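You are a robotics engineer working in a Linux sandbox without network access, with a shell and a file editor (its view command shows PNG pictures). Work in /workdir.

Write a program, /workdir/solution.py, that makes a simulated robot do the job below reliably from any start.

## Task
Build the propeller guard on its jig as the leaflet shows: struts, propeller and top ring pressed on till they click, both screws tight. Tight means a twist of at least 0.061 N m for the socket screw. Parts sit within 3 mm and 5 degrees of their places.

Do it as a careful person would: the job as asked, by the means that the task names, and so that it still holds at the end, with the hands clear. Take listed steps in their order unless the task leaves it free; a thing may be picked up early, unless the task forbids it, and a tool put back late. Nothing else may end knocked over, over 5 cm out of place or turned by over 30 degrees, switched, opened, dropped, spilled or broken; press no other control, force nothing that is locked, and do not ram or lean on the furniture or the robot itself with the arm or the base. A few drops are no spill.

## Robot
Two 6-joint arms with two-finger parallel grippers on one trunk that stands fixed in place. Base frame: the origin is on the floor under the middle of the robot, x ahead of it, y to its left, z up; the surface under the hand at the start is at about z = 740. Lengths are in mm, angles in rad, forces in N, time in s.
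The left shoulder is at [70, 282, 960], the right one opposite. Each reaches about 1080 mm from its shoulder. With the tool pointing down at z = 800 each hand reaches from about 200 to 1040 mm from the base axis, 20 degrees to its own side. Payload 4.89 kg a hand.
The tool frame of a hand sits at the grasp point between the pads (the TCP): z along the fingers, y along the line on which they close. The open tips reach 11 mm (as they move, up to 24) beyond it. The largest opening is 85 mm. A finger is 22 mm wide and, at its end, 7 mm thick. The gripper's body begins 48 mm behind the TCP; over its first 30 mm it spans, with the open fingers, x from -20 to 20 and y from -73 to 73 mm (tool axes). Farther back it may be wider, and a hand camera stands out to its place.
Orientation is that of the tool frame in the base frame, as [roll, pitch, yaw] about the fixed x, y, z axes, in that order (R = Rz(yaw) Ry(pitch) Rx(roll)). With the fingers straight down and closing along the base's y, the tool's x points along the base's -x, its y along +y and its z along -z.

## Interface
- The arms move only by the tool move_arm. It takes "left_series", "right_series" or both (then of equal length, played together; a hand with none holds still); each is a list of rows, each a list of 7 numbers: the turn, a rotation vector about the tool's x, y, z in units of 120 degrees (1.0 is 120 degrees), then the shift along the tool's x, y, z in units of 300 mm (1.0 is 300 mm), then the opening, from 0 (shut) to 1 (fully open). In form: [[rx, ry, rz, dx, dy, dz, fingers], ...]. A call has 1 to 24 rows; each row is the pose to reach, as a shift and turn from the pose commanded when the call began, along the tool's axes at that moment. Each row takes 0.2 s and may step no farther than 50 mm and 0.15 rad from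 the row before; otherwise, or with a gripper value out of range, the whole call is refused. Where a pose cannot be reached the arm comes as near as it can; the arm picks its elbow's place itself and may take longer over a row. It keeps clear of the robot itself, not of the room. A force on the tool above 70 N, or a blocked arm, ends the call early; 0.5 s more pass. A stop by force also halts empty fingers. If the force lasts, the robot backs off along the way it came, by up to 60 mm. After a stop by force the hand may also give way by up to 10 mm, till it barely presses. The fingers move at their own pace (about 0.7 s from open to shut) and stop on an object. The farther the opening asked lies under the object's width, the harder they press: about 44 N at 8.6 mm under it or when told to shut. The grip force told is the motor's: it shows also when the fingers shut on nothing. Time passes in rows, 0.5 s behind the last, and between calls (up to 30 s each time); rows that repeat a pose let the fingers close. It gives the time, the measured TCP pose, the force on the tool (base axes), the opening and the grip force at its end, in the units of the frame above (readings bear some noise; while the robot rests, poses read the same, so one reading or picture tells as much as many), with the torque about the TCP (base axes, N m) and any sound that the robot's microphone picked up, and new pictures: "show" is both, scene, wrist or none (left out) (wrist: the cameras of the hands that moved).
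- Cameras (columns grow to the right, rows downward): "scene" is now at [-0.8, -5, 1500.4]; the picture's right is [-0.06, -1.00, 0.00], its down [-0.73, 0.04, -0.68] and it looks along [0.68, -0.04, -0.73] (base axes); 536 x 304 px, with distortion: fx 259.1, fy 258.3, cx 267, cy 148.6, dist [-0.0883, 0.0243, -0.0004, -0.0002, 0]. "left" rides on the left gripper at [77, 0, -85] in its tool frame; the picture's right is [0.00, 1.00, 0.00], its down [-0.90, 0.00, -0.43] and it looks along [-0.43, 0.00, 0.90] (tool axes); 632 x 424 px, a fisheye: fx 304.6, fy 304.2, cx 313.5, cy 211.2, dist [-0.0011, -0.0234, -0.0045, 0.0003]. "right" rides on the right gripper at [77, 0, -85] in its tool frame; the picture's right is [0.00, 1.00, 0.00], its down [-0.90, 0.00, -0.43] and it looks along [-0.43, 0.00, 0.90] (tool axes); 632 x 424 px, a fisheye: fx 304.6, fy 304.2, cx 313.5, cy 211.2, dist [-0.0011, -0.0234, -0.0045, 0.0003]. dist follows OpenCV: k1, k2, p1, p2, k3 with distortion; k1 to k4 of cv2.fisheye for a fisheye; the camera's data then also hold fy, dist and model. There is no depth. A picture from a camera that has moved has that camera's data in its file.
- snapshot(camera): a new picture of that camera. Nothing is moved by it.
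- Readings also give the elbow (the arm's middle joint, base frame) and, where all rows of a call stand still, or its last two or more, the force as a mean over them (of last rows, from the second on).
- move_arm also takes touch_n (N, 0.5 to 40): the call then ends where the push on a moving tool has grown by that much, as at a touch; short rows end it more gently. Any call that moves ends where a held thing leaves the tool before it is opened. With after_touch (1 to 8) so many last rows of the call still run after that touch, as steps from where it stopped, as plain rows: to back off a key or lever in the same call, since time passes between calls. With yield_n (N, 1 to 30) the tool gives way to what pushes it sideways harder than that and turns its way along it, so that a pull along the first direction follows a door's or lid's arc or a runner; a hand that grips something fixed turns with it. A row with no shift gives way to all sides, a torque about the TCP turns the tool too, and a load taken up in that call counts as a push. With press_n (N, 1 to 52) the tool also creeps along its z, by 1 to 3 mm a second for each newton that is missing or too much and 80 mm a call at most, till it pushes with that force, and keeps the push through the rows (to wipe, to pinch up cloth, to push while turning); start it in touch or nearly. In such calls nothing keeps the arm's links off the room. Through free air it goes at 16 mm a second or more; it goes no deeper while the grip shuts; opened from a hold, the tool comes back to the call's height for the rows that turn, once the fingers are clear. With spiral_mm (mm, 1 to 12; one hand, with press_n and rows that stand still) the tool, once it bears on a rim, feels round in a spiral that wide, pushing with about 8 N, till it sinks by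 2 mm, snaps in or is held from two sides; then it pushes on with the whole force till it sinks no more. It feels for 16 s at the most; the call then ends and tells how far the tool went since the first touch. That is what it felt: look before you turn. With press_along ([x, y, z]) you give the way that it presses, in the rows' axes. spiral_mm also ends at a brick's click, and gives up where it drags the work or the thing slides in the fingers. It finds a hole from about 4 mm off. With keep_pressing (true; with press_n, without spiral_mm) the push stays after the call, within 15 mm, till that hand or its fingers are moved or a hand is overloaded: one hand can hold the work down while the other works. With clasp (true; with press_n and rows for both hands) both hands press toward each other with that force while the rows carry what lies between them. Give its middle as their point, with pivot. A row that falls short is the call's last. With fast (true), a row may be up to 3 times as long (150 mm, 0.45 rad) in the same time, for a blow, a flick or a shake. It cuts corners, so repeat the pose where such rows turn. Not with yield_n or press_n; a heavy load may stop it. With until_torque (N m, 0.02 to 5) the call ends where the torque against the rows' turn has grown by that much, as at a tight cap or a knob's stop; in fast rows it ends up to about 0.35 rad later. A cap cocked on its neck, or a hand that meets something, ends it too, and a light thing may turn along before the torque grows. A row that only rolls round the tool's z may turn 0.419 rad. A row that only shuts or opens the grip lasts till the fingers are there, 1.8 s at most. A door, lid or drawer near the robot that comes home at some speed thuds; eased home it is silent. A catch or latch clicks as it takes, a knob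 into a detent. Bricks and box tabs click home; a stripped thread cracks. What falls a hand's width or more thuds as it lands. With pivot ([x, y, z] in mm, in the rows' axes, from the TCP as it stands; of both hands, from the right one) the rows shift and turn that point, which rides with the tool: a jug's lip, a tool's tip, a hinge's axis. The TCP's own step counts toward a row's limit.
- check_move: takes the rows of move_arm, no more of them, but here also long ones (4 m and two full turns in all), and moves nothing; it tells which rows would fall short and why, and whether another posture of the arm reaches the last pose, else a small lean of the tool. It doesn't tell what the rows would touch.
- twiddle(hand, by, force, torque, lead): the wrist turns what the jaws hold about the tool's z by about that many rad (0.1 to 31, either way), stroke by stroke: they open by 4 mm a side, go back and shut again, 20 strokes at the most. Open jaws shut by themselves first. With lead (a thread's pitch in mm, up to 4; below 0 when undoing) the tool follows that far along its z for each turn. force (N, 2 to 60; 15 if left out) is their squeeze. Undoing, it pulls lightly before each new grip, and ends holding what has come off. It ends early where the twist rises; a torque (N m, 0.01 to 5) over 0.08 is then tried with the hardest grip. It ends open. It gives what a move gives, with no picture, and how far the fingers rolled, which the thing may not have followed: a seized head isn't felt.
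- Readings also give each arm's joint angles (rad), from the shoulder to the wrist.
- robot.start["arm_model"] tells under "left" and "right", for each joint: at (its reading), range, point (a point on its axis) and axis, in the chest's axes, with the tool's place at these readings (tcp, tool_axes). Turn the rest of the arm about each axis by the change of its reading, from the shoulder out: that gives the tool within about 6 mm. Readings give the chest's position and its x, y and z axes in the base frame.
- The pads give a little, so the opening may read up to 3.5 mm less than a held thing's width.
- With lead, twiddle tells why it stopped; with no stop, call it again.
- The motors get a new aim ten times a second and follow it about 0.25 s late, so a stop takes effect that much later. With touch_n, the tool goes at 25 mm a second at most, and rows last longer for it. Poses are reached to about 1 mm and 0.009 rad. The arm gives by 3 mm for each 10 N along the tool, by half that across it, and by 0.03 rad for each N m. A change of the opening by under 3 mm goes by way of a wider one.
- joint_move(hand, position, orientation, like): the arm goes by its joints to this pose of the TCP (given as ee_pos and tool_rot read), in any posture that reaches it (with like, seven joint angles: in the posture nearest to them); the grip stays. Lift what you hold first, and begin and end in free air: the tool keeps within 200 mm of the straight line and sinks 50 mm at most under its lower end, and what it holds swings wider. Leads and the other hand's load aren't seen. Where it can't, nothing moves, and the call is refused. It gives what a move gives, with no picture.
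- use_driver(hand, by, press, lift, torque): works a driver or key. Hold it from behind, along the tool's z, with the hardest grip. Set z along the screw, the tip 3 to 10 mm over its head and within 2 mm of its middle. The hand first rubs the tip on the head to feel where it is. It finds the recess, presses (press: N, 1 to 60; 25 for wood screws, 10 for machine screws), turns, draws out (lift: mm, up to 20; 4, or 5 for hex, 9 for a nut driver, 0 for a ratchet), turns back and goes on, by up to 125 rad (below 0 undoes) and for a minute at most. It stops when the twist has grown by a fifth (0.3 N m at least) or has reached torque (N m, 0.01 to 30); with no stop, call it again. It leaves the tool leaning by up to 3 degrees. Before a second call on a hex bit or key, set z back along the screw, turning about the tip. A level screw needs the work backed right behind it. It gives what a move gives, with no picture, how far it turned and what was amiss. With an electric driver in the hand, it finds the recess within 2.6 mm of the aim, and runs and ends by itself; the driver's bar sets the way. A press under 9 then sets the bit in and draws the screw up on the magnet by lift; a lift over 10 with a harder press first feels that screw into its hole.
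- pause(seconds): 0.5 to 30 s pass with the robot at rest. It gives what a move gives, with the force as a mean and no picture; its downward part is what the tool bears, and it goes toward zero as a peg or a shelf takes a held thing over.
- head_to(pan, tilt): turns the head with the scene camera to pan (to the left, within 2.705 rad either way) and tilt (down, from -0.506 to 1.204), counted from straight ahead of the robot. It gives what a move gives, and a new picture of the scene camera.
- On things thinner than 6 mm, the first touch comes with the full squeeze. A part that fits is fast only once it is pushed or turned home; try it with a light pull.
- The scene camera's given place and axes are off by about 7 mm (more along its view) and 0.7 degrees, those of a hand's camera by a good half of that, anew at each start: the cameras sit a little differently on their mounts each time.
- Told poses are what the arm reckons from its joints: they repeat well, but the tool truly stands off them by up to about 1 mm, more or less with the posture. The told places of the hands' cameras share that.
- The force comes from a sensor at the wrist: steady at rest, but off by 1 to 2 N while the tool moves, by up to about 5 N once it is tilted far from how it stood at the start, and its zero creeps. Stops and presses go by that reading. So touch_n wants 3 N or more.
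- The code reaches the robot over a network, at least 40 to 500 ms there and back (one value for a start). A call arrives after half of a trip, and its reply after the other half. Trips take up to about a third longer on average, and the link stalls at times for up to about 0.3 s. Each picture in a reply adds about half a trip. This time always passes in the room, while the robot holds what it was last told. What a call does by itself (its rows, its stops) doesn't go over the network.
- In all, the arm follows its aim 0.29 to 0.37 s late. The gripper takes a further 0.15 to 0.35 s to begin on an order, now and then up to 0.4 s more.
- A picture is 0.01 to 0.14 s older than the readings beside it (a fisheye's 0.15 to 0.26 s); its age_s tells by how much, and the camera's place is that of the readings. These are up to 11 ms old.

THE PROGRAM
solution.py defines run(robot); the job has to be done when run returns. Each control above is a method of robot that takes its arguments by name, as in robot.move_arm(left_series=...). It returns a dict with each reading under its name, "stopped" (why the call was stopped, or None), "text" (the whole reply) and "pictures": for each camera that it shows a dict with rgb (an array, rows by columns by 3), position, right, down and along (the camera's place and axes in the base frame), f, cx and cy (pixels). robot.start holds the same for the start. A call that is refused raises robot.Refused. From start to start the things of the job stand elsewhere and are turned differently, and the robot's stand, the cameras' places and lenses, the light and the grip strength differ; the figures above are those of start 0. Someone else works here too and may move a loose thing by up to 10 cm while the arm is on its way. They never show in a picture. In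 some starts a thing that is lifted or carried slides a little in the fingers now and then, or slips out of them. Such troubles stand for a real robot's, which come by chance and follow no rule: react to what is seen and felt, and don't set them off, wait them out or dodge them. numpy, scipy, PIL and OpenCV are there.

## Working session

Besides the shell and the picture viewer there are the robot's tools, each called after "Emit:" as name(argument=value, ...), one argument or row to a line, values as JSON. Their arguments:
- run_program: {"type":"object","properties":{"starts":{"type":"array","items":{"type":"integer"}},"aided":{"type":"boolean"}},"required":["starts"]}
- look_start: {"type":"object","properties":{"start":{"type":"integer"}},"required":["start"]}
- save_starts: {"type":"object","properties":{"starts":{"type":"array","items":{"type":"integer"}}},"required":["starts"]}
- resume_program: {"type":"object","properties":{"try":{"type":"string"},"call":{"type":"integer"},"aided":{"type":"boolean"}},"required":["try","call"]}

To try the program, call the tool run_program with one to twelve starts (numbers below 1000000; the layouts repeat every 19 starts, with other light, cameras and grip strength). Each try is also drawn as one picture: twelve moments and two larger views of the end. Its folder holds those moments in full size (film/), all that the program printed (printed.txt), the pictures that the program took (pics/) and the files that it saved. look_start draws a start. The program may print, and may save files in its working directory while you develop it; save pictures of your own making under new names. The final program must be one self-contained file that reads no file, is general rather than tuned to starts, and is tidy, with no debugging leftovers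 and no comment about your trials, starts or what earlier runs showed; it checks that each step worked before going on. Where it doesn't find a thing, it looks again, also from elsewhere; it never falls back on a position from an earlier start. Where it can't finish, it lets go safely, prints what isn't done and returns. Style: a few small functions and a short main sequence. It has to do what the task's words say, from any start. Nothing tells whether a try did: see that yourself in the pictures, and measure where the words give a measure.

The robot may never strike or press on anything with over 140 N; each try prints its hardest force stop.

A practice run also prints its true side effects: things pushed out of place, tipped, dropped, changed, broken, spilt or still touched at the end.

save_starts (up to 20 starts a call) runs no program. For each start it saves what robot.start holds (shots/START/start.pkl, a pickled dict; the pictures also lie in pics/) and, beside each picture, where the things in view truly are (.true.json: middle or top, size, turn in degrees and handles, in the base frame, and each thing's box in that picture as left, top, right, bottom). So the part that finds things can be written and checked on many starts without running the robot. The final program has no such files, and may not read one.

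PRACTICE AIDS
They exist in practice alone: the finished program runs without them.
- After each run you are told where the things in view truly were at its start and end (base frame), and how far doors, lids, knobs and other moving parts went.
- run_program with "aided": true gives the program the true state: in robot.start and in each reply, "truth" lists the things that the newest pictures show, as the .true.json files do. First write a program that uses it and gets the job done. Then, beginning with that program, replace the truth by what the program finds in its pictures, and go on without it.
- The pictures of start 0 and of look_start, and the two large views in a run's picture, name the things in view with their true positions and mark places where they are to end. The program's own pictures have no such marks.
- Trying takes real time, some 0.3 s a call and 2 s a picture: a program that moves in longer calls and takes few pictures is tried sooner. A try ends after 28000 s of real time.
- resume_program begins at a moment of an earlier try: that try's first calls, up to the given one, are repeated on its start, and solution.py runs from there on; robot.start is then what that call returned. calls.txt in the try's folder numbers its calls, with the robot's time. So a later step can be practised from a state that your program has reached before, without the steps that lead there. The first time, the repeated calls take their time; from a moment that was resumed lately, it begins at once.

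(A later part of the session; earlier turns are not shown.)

```bash
cd /workdir; ls; wc -l src/*.py
```

```text
dev
pics
runs
shots
solution.py
src
start0
   86 src/a_geometry.py
  194 src/b_parts.py
  327 src/c_sight.py
  147 src/e_hand.py
  277 src/f_bench.py
  110 src/g_plan.py
  365 src/h_work.py
   19 src/y_debug.py
   26 src/z_main.py
 1551 total
```

```bash
cd /workdir; cat src/a_geometry.py src/b_parts.py
```

```text
"""Builds the propeller guard on its jig. Lengths are in mm; poses are 4 x 4 matrices in the base frame."""
from copy import copy
from dataclasses import dataclass, field
from functools import cache
from itertools import product, takewhile

import cv2
import numpy as np
from numpy.linalg import inv, norm
from scipy.ndimage import gaussian_filter
from scipy.spatial.transform import Rotation

TABLE = 740.0
CLEAR, LOW, HIGH = TABLE + 145, TABLE + 165, TABLE + 260  # what is carried stays over CLEAR, the TCP over LOW
CELL = 2.0
STROKE = np.radians(300)
TRIES = 5
TIGHT = 0.12  # N m; twice the least that counts, for the noise of the sensor
FINE, WIDE = (6, 4, 3, 2), (14, 9, 6, 4, 3, 2)  # pixels within which edges are sought, round by round
GIVE = 0.4  # mm by which the arm gives for each newton along the tool
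DOWN = np.diag([-1.0, 1.0, -1.0, 1.0])


class Trouble(Exception):
    """A step did not work out, but may be tried again."""


class Hopeless(Exception):
    """A step cannot be done."""


# ---------------------------------------------------------------- poses and shapes

def frame(place=(0, 0, 0), turn=(0, 0, 0)):
    pose = np.eye(4)
    pose[:3, :3] = Rotation.from_rotvec(turn).as_matrix()
    pose[:3, 3] = place
    return pose


def shift(x=0.0, y=0.0, z=0.0):
    return frame((x, y, z))


def spin(angle):
    return frame(turn=(0, 0, angle))


def raised(pose, height):
    return shift(z=max(height - pose[2, 3], 0.0)) @ pose


def turn_of(pose):
    return Rotation.from_matrix(pose[:3, :3]).as_rotvec()


def tilt_of(pose):
    return np.arccos(np.clip(pose[2, 2], -1, 1))


def rolled_level(pose):
    """The pose, turned about its own z till its x is level."""
    return pose @ spin(np.arctan2(-pose[2, 0], pose[2, 1]))


def apply(pose, points):
    return np.asarray(points) @ pose[:3, :3].T + pose[:3, 3]


def circle(radius, z, count, x=0.0, y=0.0):
    angles = np.arange(count) * 2 * np.pi / count
    return np.c_[x + radius * np.cos(angles), y + radius * np.sin(angles), np.full(count, z)]


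def rod(radius, z0, z1, x=0.0, y=0.0, top=None):
    return np.r_[circle(radius, z0, 24, x, y), circle(top or radius, z1, 24, x, y)]


def box(x0, x1, y0, y1, z0, z1):
    return np.array(list(product((x0, x1), (y0, y1), (z0, z1))), float)


def hoop(thickness):
    """A flat guard ring, as convex pieces."""
    rims = np.stack([circle(r, z, 60) for r in (94, 108) for z in (0, thickness)], 1)
    return list(np.concatenate([rims, np.roll(rims, 1, 0)], 1))


# ---------------------------------------------------------------- the parts and the hand

GREEN, ANY, METAL, DARK, GREY, PALE, WARM, TEAL, RED = range(9)
HOLES = circle(101, 0, 6)[:, :2]
MISSES = np.r_[np.zeros((2, 3)), circle(0.9, 0, 4), circle(1.8, 0, 8)]


def fingertip(opening):
    """How far the fingertips reach beyond the TCP."""
    return np.interp(opening, (20, 40, 72, 85), (24, 22, 15, 11))


def hand_boxes(shut, opened):
    """The room that the gripper takes in the tool frame while its opening lies between these two."""
    tip, near, far = fingertip(shut), shut / 2, opened / 2
    knuckle = 64 + opened / 8
    finger = [(11, far + 7, tip - 6, tip), (11, far + 12, tip - 38, tip - 6), (20, far + 22, tip - 45, tip - 38),
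              (20, min(far + 34, 75), tip - 60, tip - 45), (20, knuckle, -49, min(tip - 60, -40))]
    boxes = [box(-x, x, side * near, side * y, z0, z1) for x, y, z0, z1 in finger for side in (1, -1)]
    return boxes + [box(-20, 20, -knuckle, knuckle, -90, -48)]


@dataclass(eq=False)
class Grasp:
    """A pinch at a point of a part, `inset` behind the fingertips and `aside` from the middle of the pads.
    One that is not `exact` serves only to move the part; a `skew` one turns the part as the fingers shut."""
    point: tuple
    width: float
    inset: float
    turn: float = 0.0
    lean: float = 0.0
    aside: float = 0.0
    skew: float = 0.0
    cost: float = 0.0
    exact: bool = True

    def __post_init__(self):
        turn, lean, skew = np.radians((self.turn, self.lean, self.skew))
        self.opening = min(self.width + 12 + 12 * abs(np.sin(2 * skew)), 85)
        self.tool = (shift(*self.point) @ spin(turn) @ frame(turn=(0, lean, 0)) @ spin(skew) @ DOWN
                     @ shift(-self.aside, 0, self.inset - fingertip(self.width)))


@dataclass(eq=False)
class Part:
    """`pieces` are convex. `marks` are points with the colour that shows there. `rests` are the ways in which
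    it stands or lies over the table, tipped by `wobble` or so, and `fallen` those after a fall. It looks the
    same after 1 / `turns` of a turn. It may be let go `drop` over its seat. Of a part that mirrors the table, only
    the `face` has an outline while it stands."""
    name: str
    pieces: list
    marks: list
    grasps: list = field(default_factory=list)
    rests: list = field(default_factory=lambda: [np.eye(4)])
    fallen: list = field(default_factory=list)
    face: list = None
    turns: int = 1
    wobble: float = 0.01
    loose_turn: float = 0.01
    drop: float = 2.5
    clicks: bool = False
    dark: bool = True

    def __post_init__(self):
        self.corners = np.concatenate(self.pieces)
        self.middle = (self.corners.min(0) + self.corners.max(0)) / 2
        self.radius = norm(self.corners - self.middle, axis=1).max()

    def at(self, pose):
        return [apply(pose, piece) for piece in self.pieces]

    def span(self, pose):
        """Heights of the lowest and the highest point over the table."""
        return np.percentile(apply(pose, self.corners)[:, 2] - TABLE, (0, 100))

    def laid(self, pose, height=0.0):
        """The pose, tipped to the nearest way of resting and set down at this height over the table."""
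        tilt = min((tilt_of(rest) for rest in self.rests[:1] + self.fallen), key=lambda tilt: abs(tilt - tilt_of(pose)))
        across, middle = np.cross((0, 0, 1), pose[:3, 2]), apply(pose, self.middle)
        pose = frame(middle, across * (tilt - tilt_of(pose)) / max(norm(across), 1e-6)) @ shift(*-middle) @ pose
        return shift(z=height - self.span(pose)[0]) @ pose


def lying(height, middle, lean=90.0):
    """Rest of a part on its side, with the point `middle` of its axis at this height."""
    return frame((0, 0, height), (np.radians(lean), 0, 0)) @ shift(z=-middle)


def axis(z0, z1, count):
    return np.linspace((0, 0, z0), (0, 0, z1), count)


def sleeve(radius, z0, z1, count):
    return np.concatenate([circle(radius, z, 8) for z in np.linspace(z0, z1, count)])


def spokes(xs, ys, z):
    return np.array([(x, y, z) for x in xs for y in ys], float)


def blades():
    stations = ((9, 5.3), (18, 6.6), (30, 9.4), (45, 9.8), (60, 8.6), (75, 6.5), (85, 3.7), (89, 0.9))
    cuts = [[(r, half * np.cos(0.4 - r / 318), 5 + half * np.sin(0.4 - r / 318) + skin)
             for half in (-chord, chord) for skin in (-0.6, 0.6)] for r, chord in stations]
    return [np.array(a + b) * (side, side, 1) for a, b in zip(cuts, cuts[1:]) for side in (1, -1)]


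def handle():
    corner = np.concatenate([circle(5 * np.cos(a), 5 * np.sin(a), 8) for a in np.linspace(-1.57, 1.57, 5)])
    return np.concatenate([corner + point for point in box(-25, 25, -3, 3, 92, 98)])


BAND = hoop(2.5) + [rod(9.5, 0, 2.5, x, y) for x, y in HOLES]
BESIDE_BAND = np.r_[circle(86, 1, 18), circle(117, 1, 18)]
LOWER_RING = Part(
    "lower ring", BAND + [rod(8, 0, 11.7, x, y) for x, y in HOLES],
    [(DARK, circle(101, 1, 24)), (WARM, np.r_[circle(84, 0, 18), circle(40, 0, 6)]), (GREEN, circle(128, -8, 18))],
    rests=[shift(z=8.5)], turns=72)
STRUT = Part(
    "strut", [rod(4, 0, 8), rod(6.5, 8, 39), rod(4.5, 39, 101), rod(3, 101, 108), rod(3, 108, 110, top=2)],
    [(GREY, axis(3, 56, 6)), (GREY, axis(64, 107, 5)), (GREY, axis(11, 105, 2))]
    + [(GREEN, axis(20, 100, 5) + (x, 0, 0)) for x in (-13, 13)],
    [Grasp((0, 0, 70), 9, 14, lean=lean, cost=abs(lean) / 15) for lean in (0, 15, -15)]
    + [Grasp((0, 0, z), 9 if z > 39 else 13, 3.3, lean=-45, aside=-7.7, cost=5) for z in (30, 55, 70, 85)]
    + [Grasp((0, 0, z), 9 if z > 39 else 13, 2.5, lean=side + lean, aside=-lean / 5.5, exact=False,
             cost=abs(z - 50) / 20 + lean / 15) for z in (20, 52, 70, 90) for side in (90, -90) for lean in (0, 30)],
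    rests=[shift(z=7)], fallen=[lying(5.6, 55, 91.5)], turns=24, clicks=True, dark=False)
MIDDLE_RING = Part(
    "middle ring", BAND + [box(-96, 96, -6, 6, 0, 2.5), box(-11, 11, -96, 96, 0, 2.5), box(-36, 36, -20, 20, 0, 15),
                           box(-12, 12, -107, -95, 0, 14.5)],
    [(DARK, circle(101, 1, 24)), (GREEN, BESIDE_BAND), (DARK, spokes((-28, 28), (-13, 13), 12)),
     (DARK, np.r_[spokes((-80, -60, 60, 80), (0,), 1), spokes((-7, 7), (-75, -45, 45, 75), 1)]),
     (GREEN, np.r_[spokes((-75, 75), (-13, 13), 1), spokes((-19, 19), (-70, 70), 1)])],
    [Grasp((0, 0, 9), 72, 4.3, turn=turn, lean=lean, cost=abs(lean) / 10)
     for turn in (90, 270) for lean in (0, 8, -8, 16, -16)])
TUBE = Part(
    "tube", [rod(8, -85, 65), rod(12, 65, 85)],
    [(DARK, axis(-78, 58, 10)), (WARM, axis(69, 81, 3)), (GREEN, sleeve(22, -60, 60, 3)), (DARK, axis(-82, 61, 2)),
     (GREEN, axis(-91, 93, 2))],
    [Grasp((0, 0, z), 16, inset, lean=side * (90 + lean), cost=abs(lean) / 10 + (z < 0) + 2 * (inset < 5))
     for z in (15, -15) for inset in (6.5, 3.5) for side in (1, -1) for lean in (0, 15, -15)]
    + [Grasp((0, 0, z), 24 if z > 65 else 16, 4, lean=lean, cost=abs(z) / 15, exact=False)
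       for z in (50, 75, 82, -45, -60, -70, -80) for lean in (90, -90)],
    rests=[lying(10, 0, 88.5), lying(20, 0)], turns=36, wobble=0.03, drop=3.5, dark=False)
CLAMP = Part(
    "motor clamp", [box(-36, 36, -20, 20, 0, 12), rod(17.4, 12, 33), rod(2.5, 33, 42.5)],
    [(ANY, spokes((-31, -22, 22, 31), (-15, 15), 10)), (TEAL, circle(15, 28, 12)),
     (GREEN, np.r_[spokes((-44, 44), (-12, 12), 4), spokes((-26, 26), (-28, 28), 4)])],
    [Grasp((0, 0, 23), 34.8, 8.5 - abs(lean) / 6, turn=turn, lean=lean, cost=abs(lean) / 10)
     for turn in (0, 45, 90, 135) for lean in (0, 15, -15)]
    + [Grasp((0, 0, 25), 34.8, 3.5, turn=turn, lean=-45, aside=-4, exact=False, cost=4) for turn in (0, 90)]
    + [Grasp((0, 0, 26), 34.8, 6, turn=turn, lean=lean, exact=False, cost=12)
       for turn in (0, 45, 90, 135) for lean in (90, -90)],
    fallen=[lying(19.5, 12, 97)], turns=2, loose_turn=0.05, dark=False)
SCREW = Part(
    "screw", [rod(2.5, 0, 16), rod(4.25, 16, 21)],
    [(METAL, axis(4, 19, 6)), (GREEN, axis(-8, 29, 2))] + [(GREEN, sleeve(10, 2, 14, 2)[k::8]) for k in range(8)],
    [Grasp((0, 0, 18.5), 8.5, 10 - abs(lean) / 5, lean=lean, aside=aside, cost=abs(lean) / 8)
     for aside in (5, -5) for lean in (0, 12, -12, 24, -24, 36, -36)]
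    + [Grasp((0, 0, 18.5), 8.5, 2.4, lean=-42, aside=-8.8, exact=False)]
    + [Grasp((0, 0, 18.5), 8.5, 2.4, lean=lean, aside=aside, skew=skew, exact=False, cost=9 + abs(skew) / 15)
       for lean in (84, -84) for aside in (0, 7, -7) for skew in (0, 15, -15, 30, -30)]
    + [Grasp((0, 0, 10.5), 21, 1.8, lean=84, skew=skew, exact=False, cost=12) for skew in (90, -90)],
    fallen=[lying(3.5, 10.5, 84)], face=[rod(3.9, 20.8, 21)], turns=24, drop=9.0, dark=False)
PROPELLER = Part(
    "propeller", [rod(10, 0, 13.2), rod(10, 13.2, 17.2, top=4.8)] + blades(),
    [(PALE, spokes((-55, -35, 0, 35, 55), (0,), 6)), (PALE, spokes((-80, -70), (0,), 5)), (PALE, spokes((70, 80), (0,), 5)),
     (GREEN, spokes((-70, -45, 45, 70), (-17, 17), 5)), (GREEN, spokes((-95, 95), (0,), 5))],
    [Grasp((0, 0, 7), 20, inset, turn=turn, cost=5 - inset + abs(turn) / 15) for inset in (5, 2) for turn in (0, 18, -18)]
    + [Grasp((0, 0, 11), 20, 2, turn=turn, cost=8, exact=False) for turn in (0, 30, 60, 90, 120, 150)],
    rests=[np.eye(4)] + [frame((0, 0, 12), (roll, 0, 0)) @ shift(z=-7) for roll in (-0.45, 0.45)],
    turns=2, wobble=0.15, loose_turn=0.1, clicks=True, dark=False)
TOP_RING = Part(
    "top ring", BAND + [rod(7.9, 0, 13, x, y) for x, y in HOLES],
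    [(DARK, circle(101, 1, 24)[np.arange(24) % 4 > 0]), (WARM, circle(101, 10, 6)), (GREEN, BESIDE_BAND)],
    [Grasp((101, 0, 8.5), 15.8, 4.7, turn=turn) for turn in (90, 270)], turns=6, loose_turn=0.05, drop=4.0)
KEY = Part(
    "hex key", [rod(2.15, 0, 88), handle()],
    [(RED, spokes((-25, -12, 0, 12, 25), (-4, 4), 99)), (ANY, axis(60, 80, 3)),
     (GREEN, np.r_[spokes((-24, 0, 24), (-15, 15), 99), spokes((-38, 38), (0,), 99)])],
    [Grasp((0, 0, 95), 16, 24)]
    + [Grasp((0, 0, 95), 60, 4.2, turn=90, lean=-45, aside=-6.8, cost=5)]
    + [Grasp((0, 0, 95), 60, 5, turn=90, lean=lean, exact=False) for lean in (90, -90)]
    + [Grasp((0, 0, z), 4.3, 3, turn=90, lean=lean, aside=aside, exact=False, cost=2)
       for z, lean, aside in ((65, 135, 8), (65, -135, -8), (65, 90, 0), (65, -90, 0), (35, 90, 0), (35, -90, 0))],
    rests=[shift(z=5)], fallen=[lying(8, 95, 86.5)], turns=2, wobble=0.003, drop=3.0, dark=False)
RAKE = Grasp((0, 0, 0), 0, 0, lean=40, aside=-11)
SCREW_BLOB = [(1, spokes((-0.8, 0.8), (1.5, 4, 7, 10, 13), 1)), (1, spokes((-2.5, 0, 2.5), (17, 18.5, 20), 2)),
              (0, spokes((-3.5, 3.5), (1, 4, 7, 10, 13), 0)),
              (0, np.r_[spokes((-1, 1), (-1.8,), 0), spokes((-3, 0, 3), (22.8,), 0), spokes((-5.5, 5.5), (18.5,), 0)])]
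SCREW_HEAD = Part("screw", SCREW.pieces[1:], [], dark=False)
KIT = {MIDDLE_RING: 1, TUBE: 1, CLAMP: 1, KEY: 1, PROPELLER: 1, TOP_RING: 1, STRUT: 6, SCREW: 2}
```

```bash
cd /workdir; cat src/c_sight.py src/e_hand.py
```

```text
# ---------------------------------------------------------------- pictures

def ramp(values, low, high):
    return np.clip((values - low) / (high - low), 0, 1)


def colour_classes(rgb):
    """How much each pixel belongs to each class, judged against the green of the table in the same picture."""
    red, green, blue = np.log(cv2.GaussianBlur(rgb.astype(np.float32), (0, 0), 0.8) + 8).transpose(2, 0, 1)
    hues = np.dstack([red - green, blue - green, green])
    bright = hues[green > np.log(60)]
    table = np.median(bright[bright[:, :2].sum(1) < np.percentile(bright[:, :2].sum(1), 15)], 0)
    table = np.median(bright[norm(bright[:, :2] - table[:2], axis=1) < 0.06], 0)
    red, blue, light = (hues - table).transpose(2, 0, 1)
    thing, warm = ramp(np.hypot(red, blue), 0.045, 0.12), ramp(red - blue, 0.2, 0.35)
    dark = ramp(-light, 0.3, 0.55)
    plain, teal = thing * (1 - warm), ramp(-red, 0.03, 0.15)
    metal = plain * (1 - cv2.dilate(cv2.blur(teal, (3, 3)), np.ones((9, 9))))
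    grey = ramp(-light, 0.12, 0.28) * ramp(light, -0.95, -0.75)
    return np.dstack([1 - thing, thing, metal, plain * dark, plain * grey, plain * (1 - dark), warm, teal,
                      ramp(red, 0.5, 0.9) * ramp(blue, -0.3, -0.1)])


def contrast(slopes, _=None):
    """Strength of colour edges; a change toward green or away from it counts most."""
    return norm(slopes, axis=-1) + 2 * np.abs(slopes @ (-0.5, 1, -0.5))


def brightening(slopes, _):
    return slopes @ (0.6, 0.6, 0.3)


def hue_change(slopes, colours):
    """Strength of colour edges that hardly heeds shadows."""
    along = (colours + 8) / norm(colours + 8, axis=-1, keepdims=True)
    light = (slopes * along).sum(-1, keepdims=True)
    return 0.2 * np.abs(light[..., 0]) + 6 * norm(slopes - light * along, axis=-1)


def camera_pose(picture):
    pose = shift(*picture["position"])
    pose[:3, :3] = Rotation.from_matrix(np.c_[picture["right"], picture["down"], picture["along"]]).as_matrix()
    return pose


class View:
    """A picture with its camera. `blind` marks the pixels that show only the fingers or the rim of the lens."""

    def __init__(self, picture, hand=None):
        self.fisheye, self.distortion = picture["model"] == "fisheye", np.array(picture["dist"])
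        self.focal, self.centre = np.array([picture["f"], picture["fy"]]), np.array([picture["cx"], picture["cy"]])
        self.image = cv2.GaussianBlur(picture["rgb"].astype(np.float32), (0, 0), 0.7)
        self.colours, self.grain = colour_classes(picture["rgb"]), np.median(contrast(np.diff(self.image[::4], axis=1)))
        self.blind, self.trust = np.zeros(self.image.shape[:2], np.uint8), np.ones(self.image.shape[:2], np.float32)
        self.pose = hand.pose @ hand.mount if hand else camera_pose(picture)
        self.number = len(LOG) - 1  #dbg
        if hand:
            self.tool = hand.pose
            self.blind = self.cover([apply(hand.pose, b) for b in hand_boxes(hand.width, hand.width)])[::2, ::2].copy()
            self.blind[norm(np.indices(self.blind.shape)[::-1].transpose(1, 2, 0) - self.centre, axis=2) > 305] = 1

    def pixels(self, local):
        """Pixels of points given in the camera's frame."""
        radius = np.hypot(local[:, 0], local[:, 1]) + 1e-9
        angle = np.minimum(np.arctan2(radius, local[:, 2]), 1.4)
        ray, terms = (angle, self.distortion) if self.fisheye else (np.tan(angle), self.distortion[:2])
        return local[:, :2] * (ray * np.polyval([*terms[::-1], 1], ray * ray) / radius)[:, None] * self.focal + self.centre

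    def project(self, points):
        return self.pixels(apply(inv(self.pose), points))

    def index(self, pixels):
        """Rows and columns of these pixels, and which of them show the scene."""
        exact = np.rint(pixels).astype(int)
        column, row = np.clip(exact, 3, np.array(self.blind.shape[::-1]) - 4).T
        return row, column, (column == exact[:, 0]) & (row == exact[:, 1]) & (self.blind[row, column] == 0)

    def contours(self, pieces):
        """Points along the contour of each convex piece, a few pixels apart."""
        to_camera = inv(self.pose)
        for piece in pieces:
            local = apply(to_camera, piece)
            if local[:, 2].min() > 3:
                hull = cv2.convexHull((300 * local[:, :2] / local[:, 2:]).astype(np.float32), returnPoints=False)[:, 0]
                corners, pixels = piece[hull], self.pixels(local[hull])
                counts = np.maximum(norm(np.roll(pixels, -1, 0) - pixels, axis=1) // 4, 1).astype(int)
                steps = np.repeat((np.roll(corners, -1, 0) - corners) / counts[:, None], counts, 0)
                yield corners[0] + np.cumsum(steps, 0)

    def cover(self, pieces):
        """Mask of the pieces, at twice the size of the picture."""
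        mask = np.zeros(np.array(self.blind.shape) * 2, np.uint8)
        for contour in self.contours(pieces):
            cv2.fillPoly(mask, [np.rint(self.project(contour) * 16 + 4).astype(np.int32)], 1, shift=3)
        return mask

    def without(self, things):
        """A copy in which these known things, given as (colour, pieces), count as free room.
        What they hide is better judged from other views."""
        view = copy(self)
        view.colours, view.trust = self.colours.copy(), self.trust.copy()
        for colour, pieces in things:
            cover = self.cover(pieces)
            if colour != WARM:
                view.trust[cover[::2, ::2] > 0] = 0.1
            mask = cv2.dilate(cover, np.ones((11, 11), np.uint8))[::2, ::2] > 0
            here, known = view.colours[mask], self.colours[mask, colour, None]
            here[:, DARK:] *= 1 - 0.6 * known
            here[:, ANY:DARK] *= 1 - known if colour == WARM else 0.3
            here[:, GREEN] = np.maximum(here[:, GREEN], known[:, 0])
            view.colours[mask] = here
        return view

    def outline(self, pieces, clutter):
        """Points on the free silhouette of the pieces, with their pixels and outward normals."""
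        contours = list(self.contours(pieces)) or [np.zeros((2, 3))]
        starts, ends = np.concatenate(contours), np.concatenate([np.roll(c, -1, 0) for c in contours])
        points, along = (starts + ends) / 2, self.project(ends) - self.project(starts)
        pixels, lengths = self.project(points), norm(along, axis=1)
        normals = along[:, ::-1] * (1, -1) / (lengths[:, None] + 1e-9)
        mask, keep = self.cover(pieces) | clutter, np.diff(np.cumsum(np.minimum(lengths, 2)) // 2, prepend=0) > 0
        for distance in (1.2, 2.5):
            keep &= self.index(pixels + distance * normals)[2]
            column, row = np.clip(np.rint(2 * (pixels + distance * normals) + 0.5).astype(int), 0,
                                  np.array(mask.shape[::-1]) - 1).T
            keep &= mask[row, column] == 0
        return points[keep], pixels[keep], normals[keep]

    def edges(self, pixels, normals, reach, measure):
        """How far along each normal the strongest near edge lies, and whether there is one."""
        steps = np.arange(-reach - 1, reach + 1.01, 0.5)
        spots = (pixels[:, None] + normals[:, None] * steps[:, None]).astype(np.float32)
        profile = cv2.remap(self.image, spots[..., 0], spots[..., 1], cv2.INTER_LINEAR, borderMode=cv2.BORDER_REPLICATE)
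        slope, steps = measure(profile[:, 2:] - profile[:, :-2], profile[:, 1:-1]), steps[2:-2]
        before, here, after = slope[:, :-2], slope[:, 1:-1], slope[:, 2:]
        peaks = (here >= before) & (here >= after) & (here > 3 + 1.5 * self.grain)
        strength = np.where(peaks, here * np.exp(-(steps / reach) ** 2 / 2), 0)
        best = np.arange(len(pixels)), strength.argmax(1)
        fine = (before - after)[best] / np.minimum((before - 2 * here + after)[best], -1e-6)
        return steps[best[1]] + 0.25 * np.clip(fine, -1, 1), strength[best] > 0


def fit_edges(part, views, poses, spread, reaches, others=()):
    """Finds the parameters for which the part's silhouette lies on edges in the views. `poses(x)` gives the pose of
    the part and of each camera. Returns the parameters and, for each view, the share of the silhouette that fits."""
    x, clutter = np.zeros(len(spread)), [view.cover(others) for view in views]
    for reach in reaches:
        pose, cameras = poses(x)
        matches, counts = [], []
        measure = brightening if part.dark else hue_change if part.face or part.fallen and tilt_of(pose) > 1 else contrast
        pieces = part.face if part.face and tilt_of(pose) < 0.3 else part.pieces
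        for view, camera, mask in zip(views, cameras, clutter):
            points, pixels, normals = view.outline([apply(view.pose @ inv(camera) @ pose, p) for p in pieces], mask)
            points = apply(camera @ inv(view.pose), points)
            offsets, found = view.edges(pixels, normals, reach, measure) if len(points) else ([], np.zeros(0, bool))
            matches.append((apply(inv(pose), points[found]), (pixels + normals * np.c_[offsets])[found], normals[found]))
            counts.append(max(len(points), 12))

        def misfits(x):
            pose, cameras = poses(x)
            return [((view.pixels(apply(inv(camera) @ pose, points)) - pixels) * normals).sum(1)
                    for view, camera, (points, pixels, normals) in zip(views, cameras, matches)]

        for _ in range(4):
            misfit = np.concatenate(misfits(x))
            slopes = np.stack([np.concatenate(misfits(x + 1e-3 * step)) - misfit for step in np.diag(spread)], 1) / 1e-3
            weighted = slopes.T / (1 + (misfit / max(reach / 5, 0.5)) ** 2)
            x = x - spread * np.linalg.solve(weighted @ slopes + np.eye(len(x)), weighted @ misfit + x / spread)
    return x, [np.sum(np.abs(misfit) < 0.8) / count for misfit, count in zip(misfits(x), counts)]


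def refine(part, pose, views, spread, reaches=FINE, pivot=None, others=()):
    """The pose near this one that fits the views best, and the share of the silhouette that fits.
    `spread` is the doubt in shift and turn about the pivot; each camera may be off a little, too."""
    if part is SCREW and tilt_of(pose) > 1:
        return match_screw(pose, views)
    pivot = shift(*apply(pose, part.middle)) if pivot is None else pivot
    cameras, local = [view.pose for view in views], inv(pivot) @ pose

    def poses(x):
        return pivot @ frame(x[:3], x[3:6]) @ local, [shift(*d) @ c for d, c in zip(x[6:].reshape(-1, 3), cameras)]

    play = 0.15 if len(views) > 1 else 1e-3
    x, shares = fit_edges(part, views, poses, np.r_[spread, [play] * 3 * len(views)], reaches, others)
    return poses(x)[0], np.mean(shares)


def colours_at(views, points):
    """Colour classes at these points; near views count more. A thing has to show in most views, free room in some."""
    total, weights, count = np.zeros((len(points), RED + 1), np.float32), np.full(len(points), 1e-3, np.float32), np.float32(0)
    for view in views:
        local = apply(inv(view.pose), points).astype(np.float32)
        row, column, seen = view.index(view.pixels(local))
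        weight = seen * view.trust[row, column] * (1e5 / (local * local).sum(1)) ** 2
        total += view.colours[row, column] * weight[:, None]
        weights, count = weights + weight, count + seen
    means, proof = total / weights[:, None], np.minimum(count / (1 + (len(views) > 2)), 1)
    return np.c_[np.minimum(1.5 * means[:, GREEN], 1), means[:, ANY:] ** 2 * proof[:, None]]


def match_screw(pose, views):
    """A lying screw shows only as a blob of metal: finds the place and heading at which its shape fits that best."""
    pose = rolled_level(pose)
    for step, span in ((2.0, np.pi), (0.7, 0.3), (0.3, 0.15)):
        pivot = shift(*apply(pose, SCREW.middle))
        changes = np.array(list(product(np.arange(-4, 5) * step, np.arange(-4, 5) * step, np.linspace(-span, span, 21))))
        turns, score = Rotation.from_euler("z", changes[:, 2:]).as_matrix(), 1.0
        for metal, points in SCREW_BLOB:
            points = apply(inv(pivot) @ pose, points[:, [0, 2, 1]])
            spots = points @ turns.swapaxes(1, 2) + (pivot[:3, 3] + changes * (1, 1, 0))[:, None]
            seen = colours_at(views, spots.reshape(-1, 3))[:, METAL].reshape(len(changes), -1).mean(1)
            score = score * (seen if metal else 1 - seen)
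        x, y, yaw = changes[score.argmax()] if step > 1 else changes[score >= 0.97 * score.max()].mean(0)
        pose = pivot @ shift(x, y) @ spin(yaw) @ inv(pivot) @ pose
    return pose, score.max()


def cradle_outward(pose, views):
    """The middle ring's pose, or that turned by half: whichever has the black cradle on its rim in the right place."""
    foot, lead = apply(pose, spokes((-9, -3, 3, 9), (-104, -101, -98, 98, 101, 104), 3)), 0.0
    for view in views:
        row, column, seen = view.index(view.project(foot))
        blue = np.log(view.image[row, column, 2] + 5).reshape(4, 2, 3).mean((0, 2))
        lead += seen.all() * (blue[1] - blue[0])
    note("cradle", lead) #dbg
    return pose if lead > 0 else pose @ spin(np.pi)


class Area:
    """A rectangle of the table as several views show it, in which parts can be searched for."""

    def __init__(self, views, low, high, cell):
        self.views, self.cell, self.layers = views, cell, {}
        self.grid = np.stack(np.meshgrid(*[np.arange(a, b, cell) for a, b in zip(low, high)], indexing="ij"), 2)

    def layer(self, height):
        level = round(height / 4) * 4
        if level not in self.layers:
            flat = self.grid.reshape(-1, 2)
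            colours = colours_at(self.views, np.c_[flat, np.full(len(flat), TABLE + level)])
            self.layers[level] = np.ascontiguousarray(colours.T).reshape(-1, *self.grid.shape[:2])
        return self.layers[level]

    def scores(self, part, pose):
        """Likeness of the part, turned and raised as in this pose, over each cell."""
        rows, columns = self.grid.shape[:2]
        score = np.ones((rows, columns), np.float32)
        for colour, points in part.marks:
            total = np.zeros_like(score)
            for x, y, z in apply(pose, points):
                i, j = round(x / self.cell), round(y / self.cell)
                if abs(i) < rows and abs(j) < columns:
                    total[max(-i, 0):rows - max(i, 0), max(-j, 0):columns - max(j, 0)] += \
                        self.layer(z)[colour, max(i, 0):rows + min(i, 0), max(j, 0):columns + min(j, 0)]
            score *= total / len(points)
        return score ** (1 / 3) * 0.9 + cv2.GaussianBlur(score, (0, 0), 1.5) ** (1 / 3) * 0.1

    def search(self, part, count=1, rests=None, taken=False):
        """The likeliest places of the part on the table, but for the cells that are taken: for each one, its likeness
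        and the poses worth a closer fit."""
        poses = []
        for rest in rests or part.rests:
            span = 2 * np.pi / (part.turns if tilt_of(rest) < 1 else 1)
            steps = 1 if span < 0.3 else int(span * part.radius / (2.5 * self.cell)) + 1
            poses.append([spin(yaw) @ rest for yaw in np.arange(steps) * span / steps])
        best, which = np.zeros((2, len(poses), *self.grid.shape[:2]), np.float32)
        for r, turned in enumerate(poses):
            for k, pose in enumerate(turned):
                score = self.scores(part, pose)
                which[r][score > best[r]] = k
                np.maximum(best[r], score, out=best[r])
        best *= np.logical_not(taken)
        for _ in range(count):
            top, spot = best.max(), self.grid[np.unravel_index(best.argmax(), best.shape)[1:]]
            near = norm(self.grid - spot, axis=2) < 25
            cells = [np.unravel_index((scores * near).argmax(), near.shape) for scores in best]
            yield top, [shift(*self.grid[cell], TABLE) @ poses[r][int(which[r][cell])]
                        for r, cell in enumerate(cells) if best[r][cell] >= 0.85 * top]
            best[:, near] = 0

    def rummage(self, part, count, fixtures, skyline):
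        """As `search`, but for a part that may lie in any way and on anything: the best of many guesses are varied.
        It is hardly to be found within the fixtures or high over the skyline; both are maps of heights."""
        levels = np.arange(-4, 172, 4)
        volume = np.stack([self.layer(z) for z in levels], 3)
        volume[ANY:] *= np.where(levels < (fixtures + 8 * (fixtures > 0))[..., None], 0.2, 1).astype(np.float32)
        volume[ANY:, [0, -1]] = volume[ANY:, :, [0, -1]] = volume[ANY:, ..., [0, -1]] = 0
        borne = (levels < cv2.dilate(skyline, np.ones((13, 13)))[..., None] + 18).ravel()
        origin, pitch, random = np.r_[self.grid[0, 0], TABLE - 4], np.r_[self.cell, self.cell, 4], np.random.default_rng(0)

        def likeness(turns, middles):
            score, lies, matrices = 1.0, False, turns.as_matrix().astype(np.float32)
            for colour, points in part.marks:
                spots = matrices @ np.float32(points - part.middle).T + (middles - origin)[..., None]
                cells = np.rint(spots.T / pitch[:, None]).astype(np.int32).swapaxes(0, 1)
                cells = np.ravel_multi_index(tuple(cells), volume.shape[1:], mode="clip")
                score = score * (0.02 + 0.98 * volume[colour].ravel()[cells].mean(0))
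                lies = lies | (borne[cells].any(0) & (colour != GREEN))
            return score ** (1 / 3) * np.where(lies, 1, 0.5)

        def guesses(number):
            rests = Rotation.from_matrix([rest[:3, :3] for rest in part.rests + part.fallen])
            yaw, roll = (Rotation.from_rotvec(random.uniform(0, 2 * np.pi, (number, 1)) * (0, 0, 1)) for _ in range(2))
            lean = Rotation.from_rotvec(random.normal(size=(number, 3)) * random.uniform(0, 0.6, (number, 1)))
            turns = lean * yaw * rests[random.integers(len(rests), size=number)] * roll
            spots = np.c_[np.unravel_index(np.searchsorted(odds, random.uniform(0, odds[-1], number)), volume.shape[1:])]
            middles = origin + spots * pitch - turns.apply(random.choice(marks, number) - part.middle)
            best = np.argsort(-likeness(turns, middles))[:12]
            return np.c_[turns[best].as_rotvec(), middles[best]]

        colour, marks = part.marks[0]
        odds = np.cumsum(volume[colour] ** 3 * gaussian_filter(volume[GREEN], (5, 5, 0)) ** 2, dtype=float)
        poses = np.concatenate([guesses(20000) for _ in range(12)])
        for spread in np.geomspace(6, 0.7, 14):
            steps = random.normal(0, spread, (len(poses), 60, 6)) * np.linspace(0, 1, 60)[:, None]
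            turns = (Rotation.from_rotvec(steps[..., :3].reshape(-1, 3) * 1.5 / part.radius)
                     * Rotation.from_rotvec(np.repeat(poses[:, :3], 60, 0)))
            middles = (poses[:, None, 3:] + steps[..., 3:]).reshape(-1, 3)
            scores = likeness(turns, middles).reshape(-1, 60)
            poses = np.c_[turns.as_rotvec(), middles][scores.argmax(1) + 60 * np.arange(len(poses))]
        scores = scores.max(1)
        for _ in range(count):
            best = poses[scores.argmax()]
            yield scores.max(), [frame(best[3:], best[:3]) @ shift(*-part.middle)]
            scores[norm(poses[:, 3:] - best[3:], axis=1) < 15] = 0


# ---------------------------------------------------------------- arms

class Hand:
    """One arm with its gripper and camera. `aim` is the pose last commanded, `pose` the one measured."""

    def __init__(self, robot, name):
        self.robot, self.name, self.side = robot, name, 1 if name == "left" else -1
        self.shoulder = np.array([60.0, 420.0 * self.side, 960.0])
        self.opening, self.sounds, self.parked, self.hold = 85.0, "", False, None
        self.read(robot.start)
        self.aim, self.tare = self.pose, self.force
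        self.mount = inv(self.pose) @ camera_pose(robot.start["pictures"][name])

    def read(self, reply):
        self.reply = reply
        self.pose = shift(*reply[self.name + "_ee_pos"])
        self.pose[:3, :3] = Rotation.from_euler("xyz", reply[self.name + "_tool_rot"]).as_matrix()
        self.force = np.array(reply[self.name + "_wrist_force"])
        self.torque = reply[self.name + "_wrist_torque"][2]
        self.width = reply[self.name + "_gripper_width"]
        self.sounds += "".join(line for line in reply.get("text", "").splitlines() if line.startswith("heard"))

    def posture(self, pose):
        """Heading of the arm, stretch from shoulder to wrist, and twist of the last joint at this pose."""
        wrist = apply(pose, (0, 0, -242)) - self.shoulder
        heading = np.arctan2(wrist[1], wrist[0]) + self.side * np.arcsin(134 / max(norm(wrist[:2]), 135))
        across = np.array([-np.sin(heading), np.cos(heading), 0])
        link = np.cross(across, pose[:3, 2])
        link /= norm(link)
        joint = wrist + 100 * link
        return heading, norm(joint - across * (joint @ across)), np.arctan2(-link @ pose[:3, 1], link @ pose[:3, 0])

    def reaches(self, pose):
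        _, stretch, twist = self.posture(pose)
        return 280 < stretch < 806 and abs(twist) < 2.85

    def within_reach(self, pose):
        """The pose, drawn toward the shoulder as far as needed."""
        back = (self.shoulder - pose[:3, 3]) * (1, 1, 0)
        while self.posture(pose)[1] > 795:
            pose = shift(*back * 5 / norm(back)) @ pose
        return pose

    def upright(self, place, twist=0.0):
        """The pose at this place with the fingers straight down and the last joint at this twist."""
        place = self.within_reach(shift(*place) @ DOWN)
        return place @ spin(twist - self.posture(place)[2])

    def poking(self, point):
        """The pose with the shut fingertips on this point, leaning no more than the reach calls for."""
        across = np.cross(point - self.shoulder, (0, 0, 1))
        facing = shift(*-self.upright(point)[:3, 3]) @ self.upright(point) @ shift(z=-fingertip(0))
        poses = [frame(point, across * lean / norm(across)) @ facing for lean in np.arange(0, 0.6, 0.05)]
        return next((pose for pose in poses if self.reaches(raised(pose, LOW))), poses[-1])

    def coordinates(self, pose):
        """Place, lean and yaw of a pose; the yaw is counted within the range of the last joint."""
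        axis = np.cross((0, 0, -1), pose[:3, 2])
        lean = axis * np.arccos(np.clip(-pose[2, 2], -1, 1)) / max(norm(axis), 1e-9)
        heading, _, twist = self.posture(pose)
        yaw = turn_of(frame(turn=-lean) @ pose @ DOWN)[2]
        return np.r_[pose[:3, 3], lean[:2], yaw + 2 * np.pi * round((heading - twist - yaw) / (2 * np.pi))]

    def path(self, goal, step):
        start, end = self.coordinates(self.aim), self.coordinates(goal)
        way = end - start
        count = int(max(norm(way[:3]) / step, (norm(way[3:5]) + abs(way[5])) / 0.14)) + 1
        return [frame(c[:3], (c[3], c[4], 0)) @ spin(c[5]) @ DOWN for c in np.linspace(start, end, count + 1)[1:]]

    def play(self, poses, show=None, **options):
        """Runs through the poses. True if the touch, push or twist asked for ended the move."""
        self.parked = False
        while poses:
            batch, poses = poses[:22], poses[22:]
            steps = [inv(self.aim) @ pose for pose in batch]
            rows = [[*turn_of(s) * 1.5 / np.pi, *s[:3, 3] / 300, min(self.opening / 85, 1.0)] for s in steps]
            if show and not poses:
                options["show"] = show
            self.read(self.robot.move_arm(**{self.name + "_series": rows}, **options))
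            self.aim, stopped = batch[-1], self.reply["stopped"]
            if stopped: note("stopped:", stopped[:150]) if "as was asked" not in stopped else None  #dbg
            if stopped:
                self.aim = self.pose
                if options.keys() - {"show"} and "left the tool" not in stopped:
                    return True
                raise Trouble(stopped)
        return False

    def go(self, goal, step=45.0, hold=0, **options):
        return self.play(self.path(goal, step) + [goal] * hold, **options)

    def travel(self, goal, height=LOW):
        """Straight up, across at this height or more, and on to a point at LOW or more over the goal."""
        if self.aim[2, 3] < LOW - 1:
            self.go(raised(self.aim, LOW), step=25)
        for pose in (raised(self.aim, height), raised(goal, height)):
            if pose[2, 3] > LOW + 1 and not np.allclose(pose, self.aim, atol=1):
                self.go(self.within_reach(pose))
        self.go(raised(goal, LOW))

    def descend(self, goal):
        if self.go(goal, step=5, touch_n=7):
            raise Trouble("something is in the way")

    def press(self, force, way=(0, 0, 0), **options):
        """Pushes straight down with this force, and meanwhile slides this way."""
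        places = np.linspace((0, 0, 0), way, 22 if any(way) else 8)
        self.play([shift(*place) @ self.aim for place in places], press_n=force, press_along=list(-self.aim[2, :3]), **options)
        self.aim = shift(z=-GIVE * self.load()) @ self.pose

    def load(self):
        """Upward force on the tool, beyond what it read when last at rest in free air."""
        return self.force[2] - self.tare[2]

    def unload(self):
        if self.load() > 2:
            self.go(shift(z=GIVE * (self.load() - 1)) @ self.aim)

    def grips(self, grasp):
        return self.opening == 0 and -4.5 < self.width - grasp.width < 2.5

    def fingers(self, opening):
        self.opening = opening
        self.play([self.aim] * 5)

    def settle(self, goal, **options):
        """Moves through free air, comes to rest and trims the dead reckoning by the measured pose."""
        self.go(goal, hold=6, **options)
        self.tare, error = self.force, inv(self.aim) @ self.pose
        gain = 1.0 if norm(error[:3, 3]) > 1.5 or norm(turn_of(error)) > 0.015 else 0.3
        self.aim = self.aim @ frame(gain * error[:3, 3], gain * turn_of(error))

    def look(self, goal=None):
        """A picture from this pose in free air, or from where the tool stands."""
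        if goal is None:
            self.play([self.aim] * 3, show="wrist")
        else:
            self.settle(goal, show="wrist")
        log_view(self)  #dbg
        return View(self.reply["pictures"][self.name], self)

    def park(self):
        if not self.parked:
            self.travel(self.upright((470, 570 * self.side, 1050)), HIGH)
            self.parked = True
```

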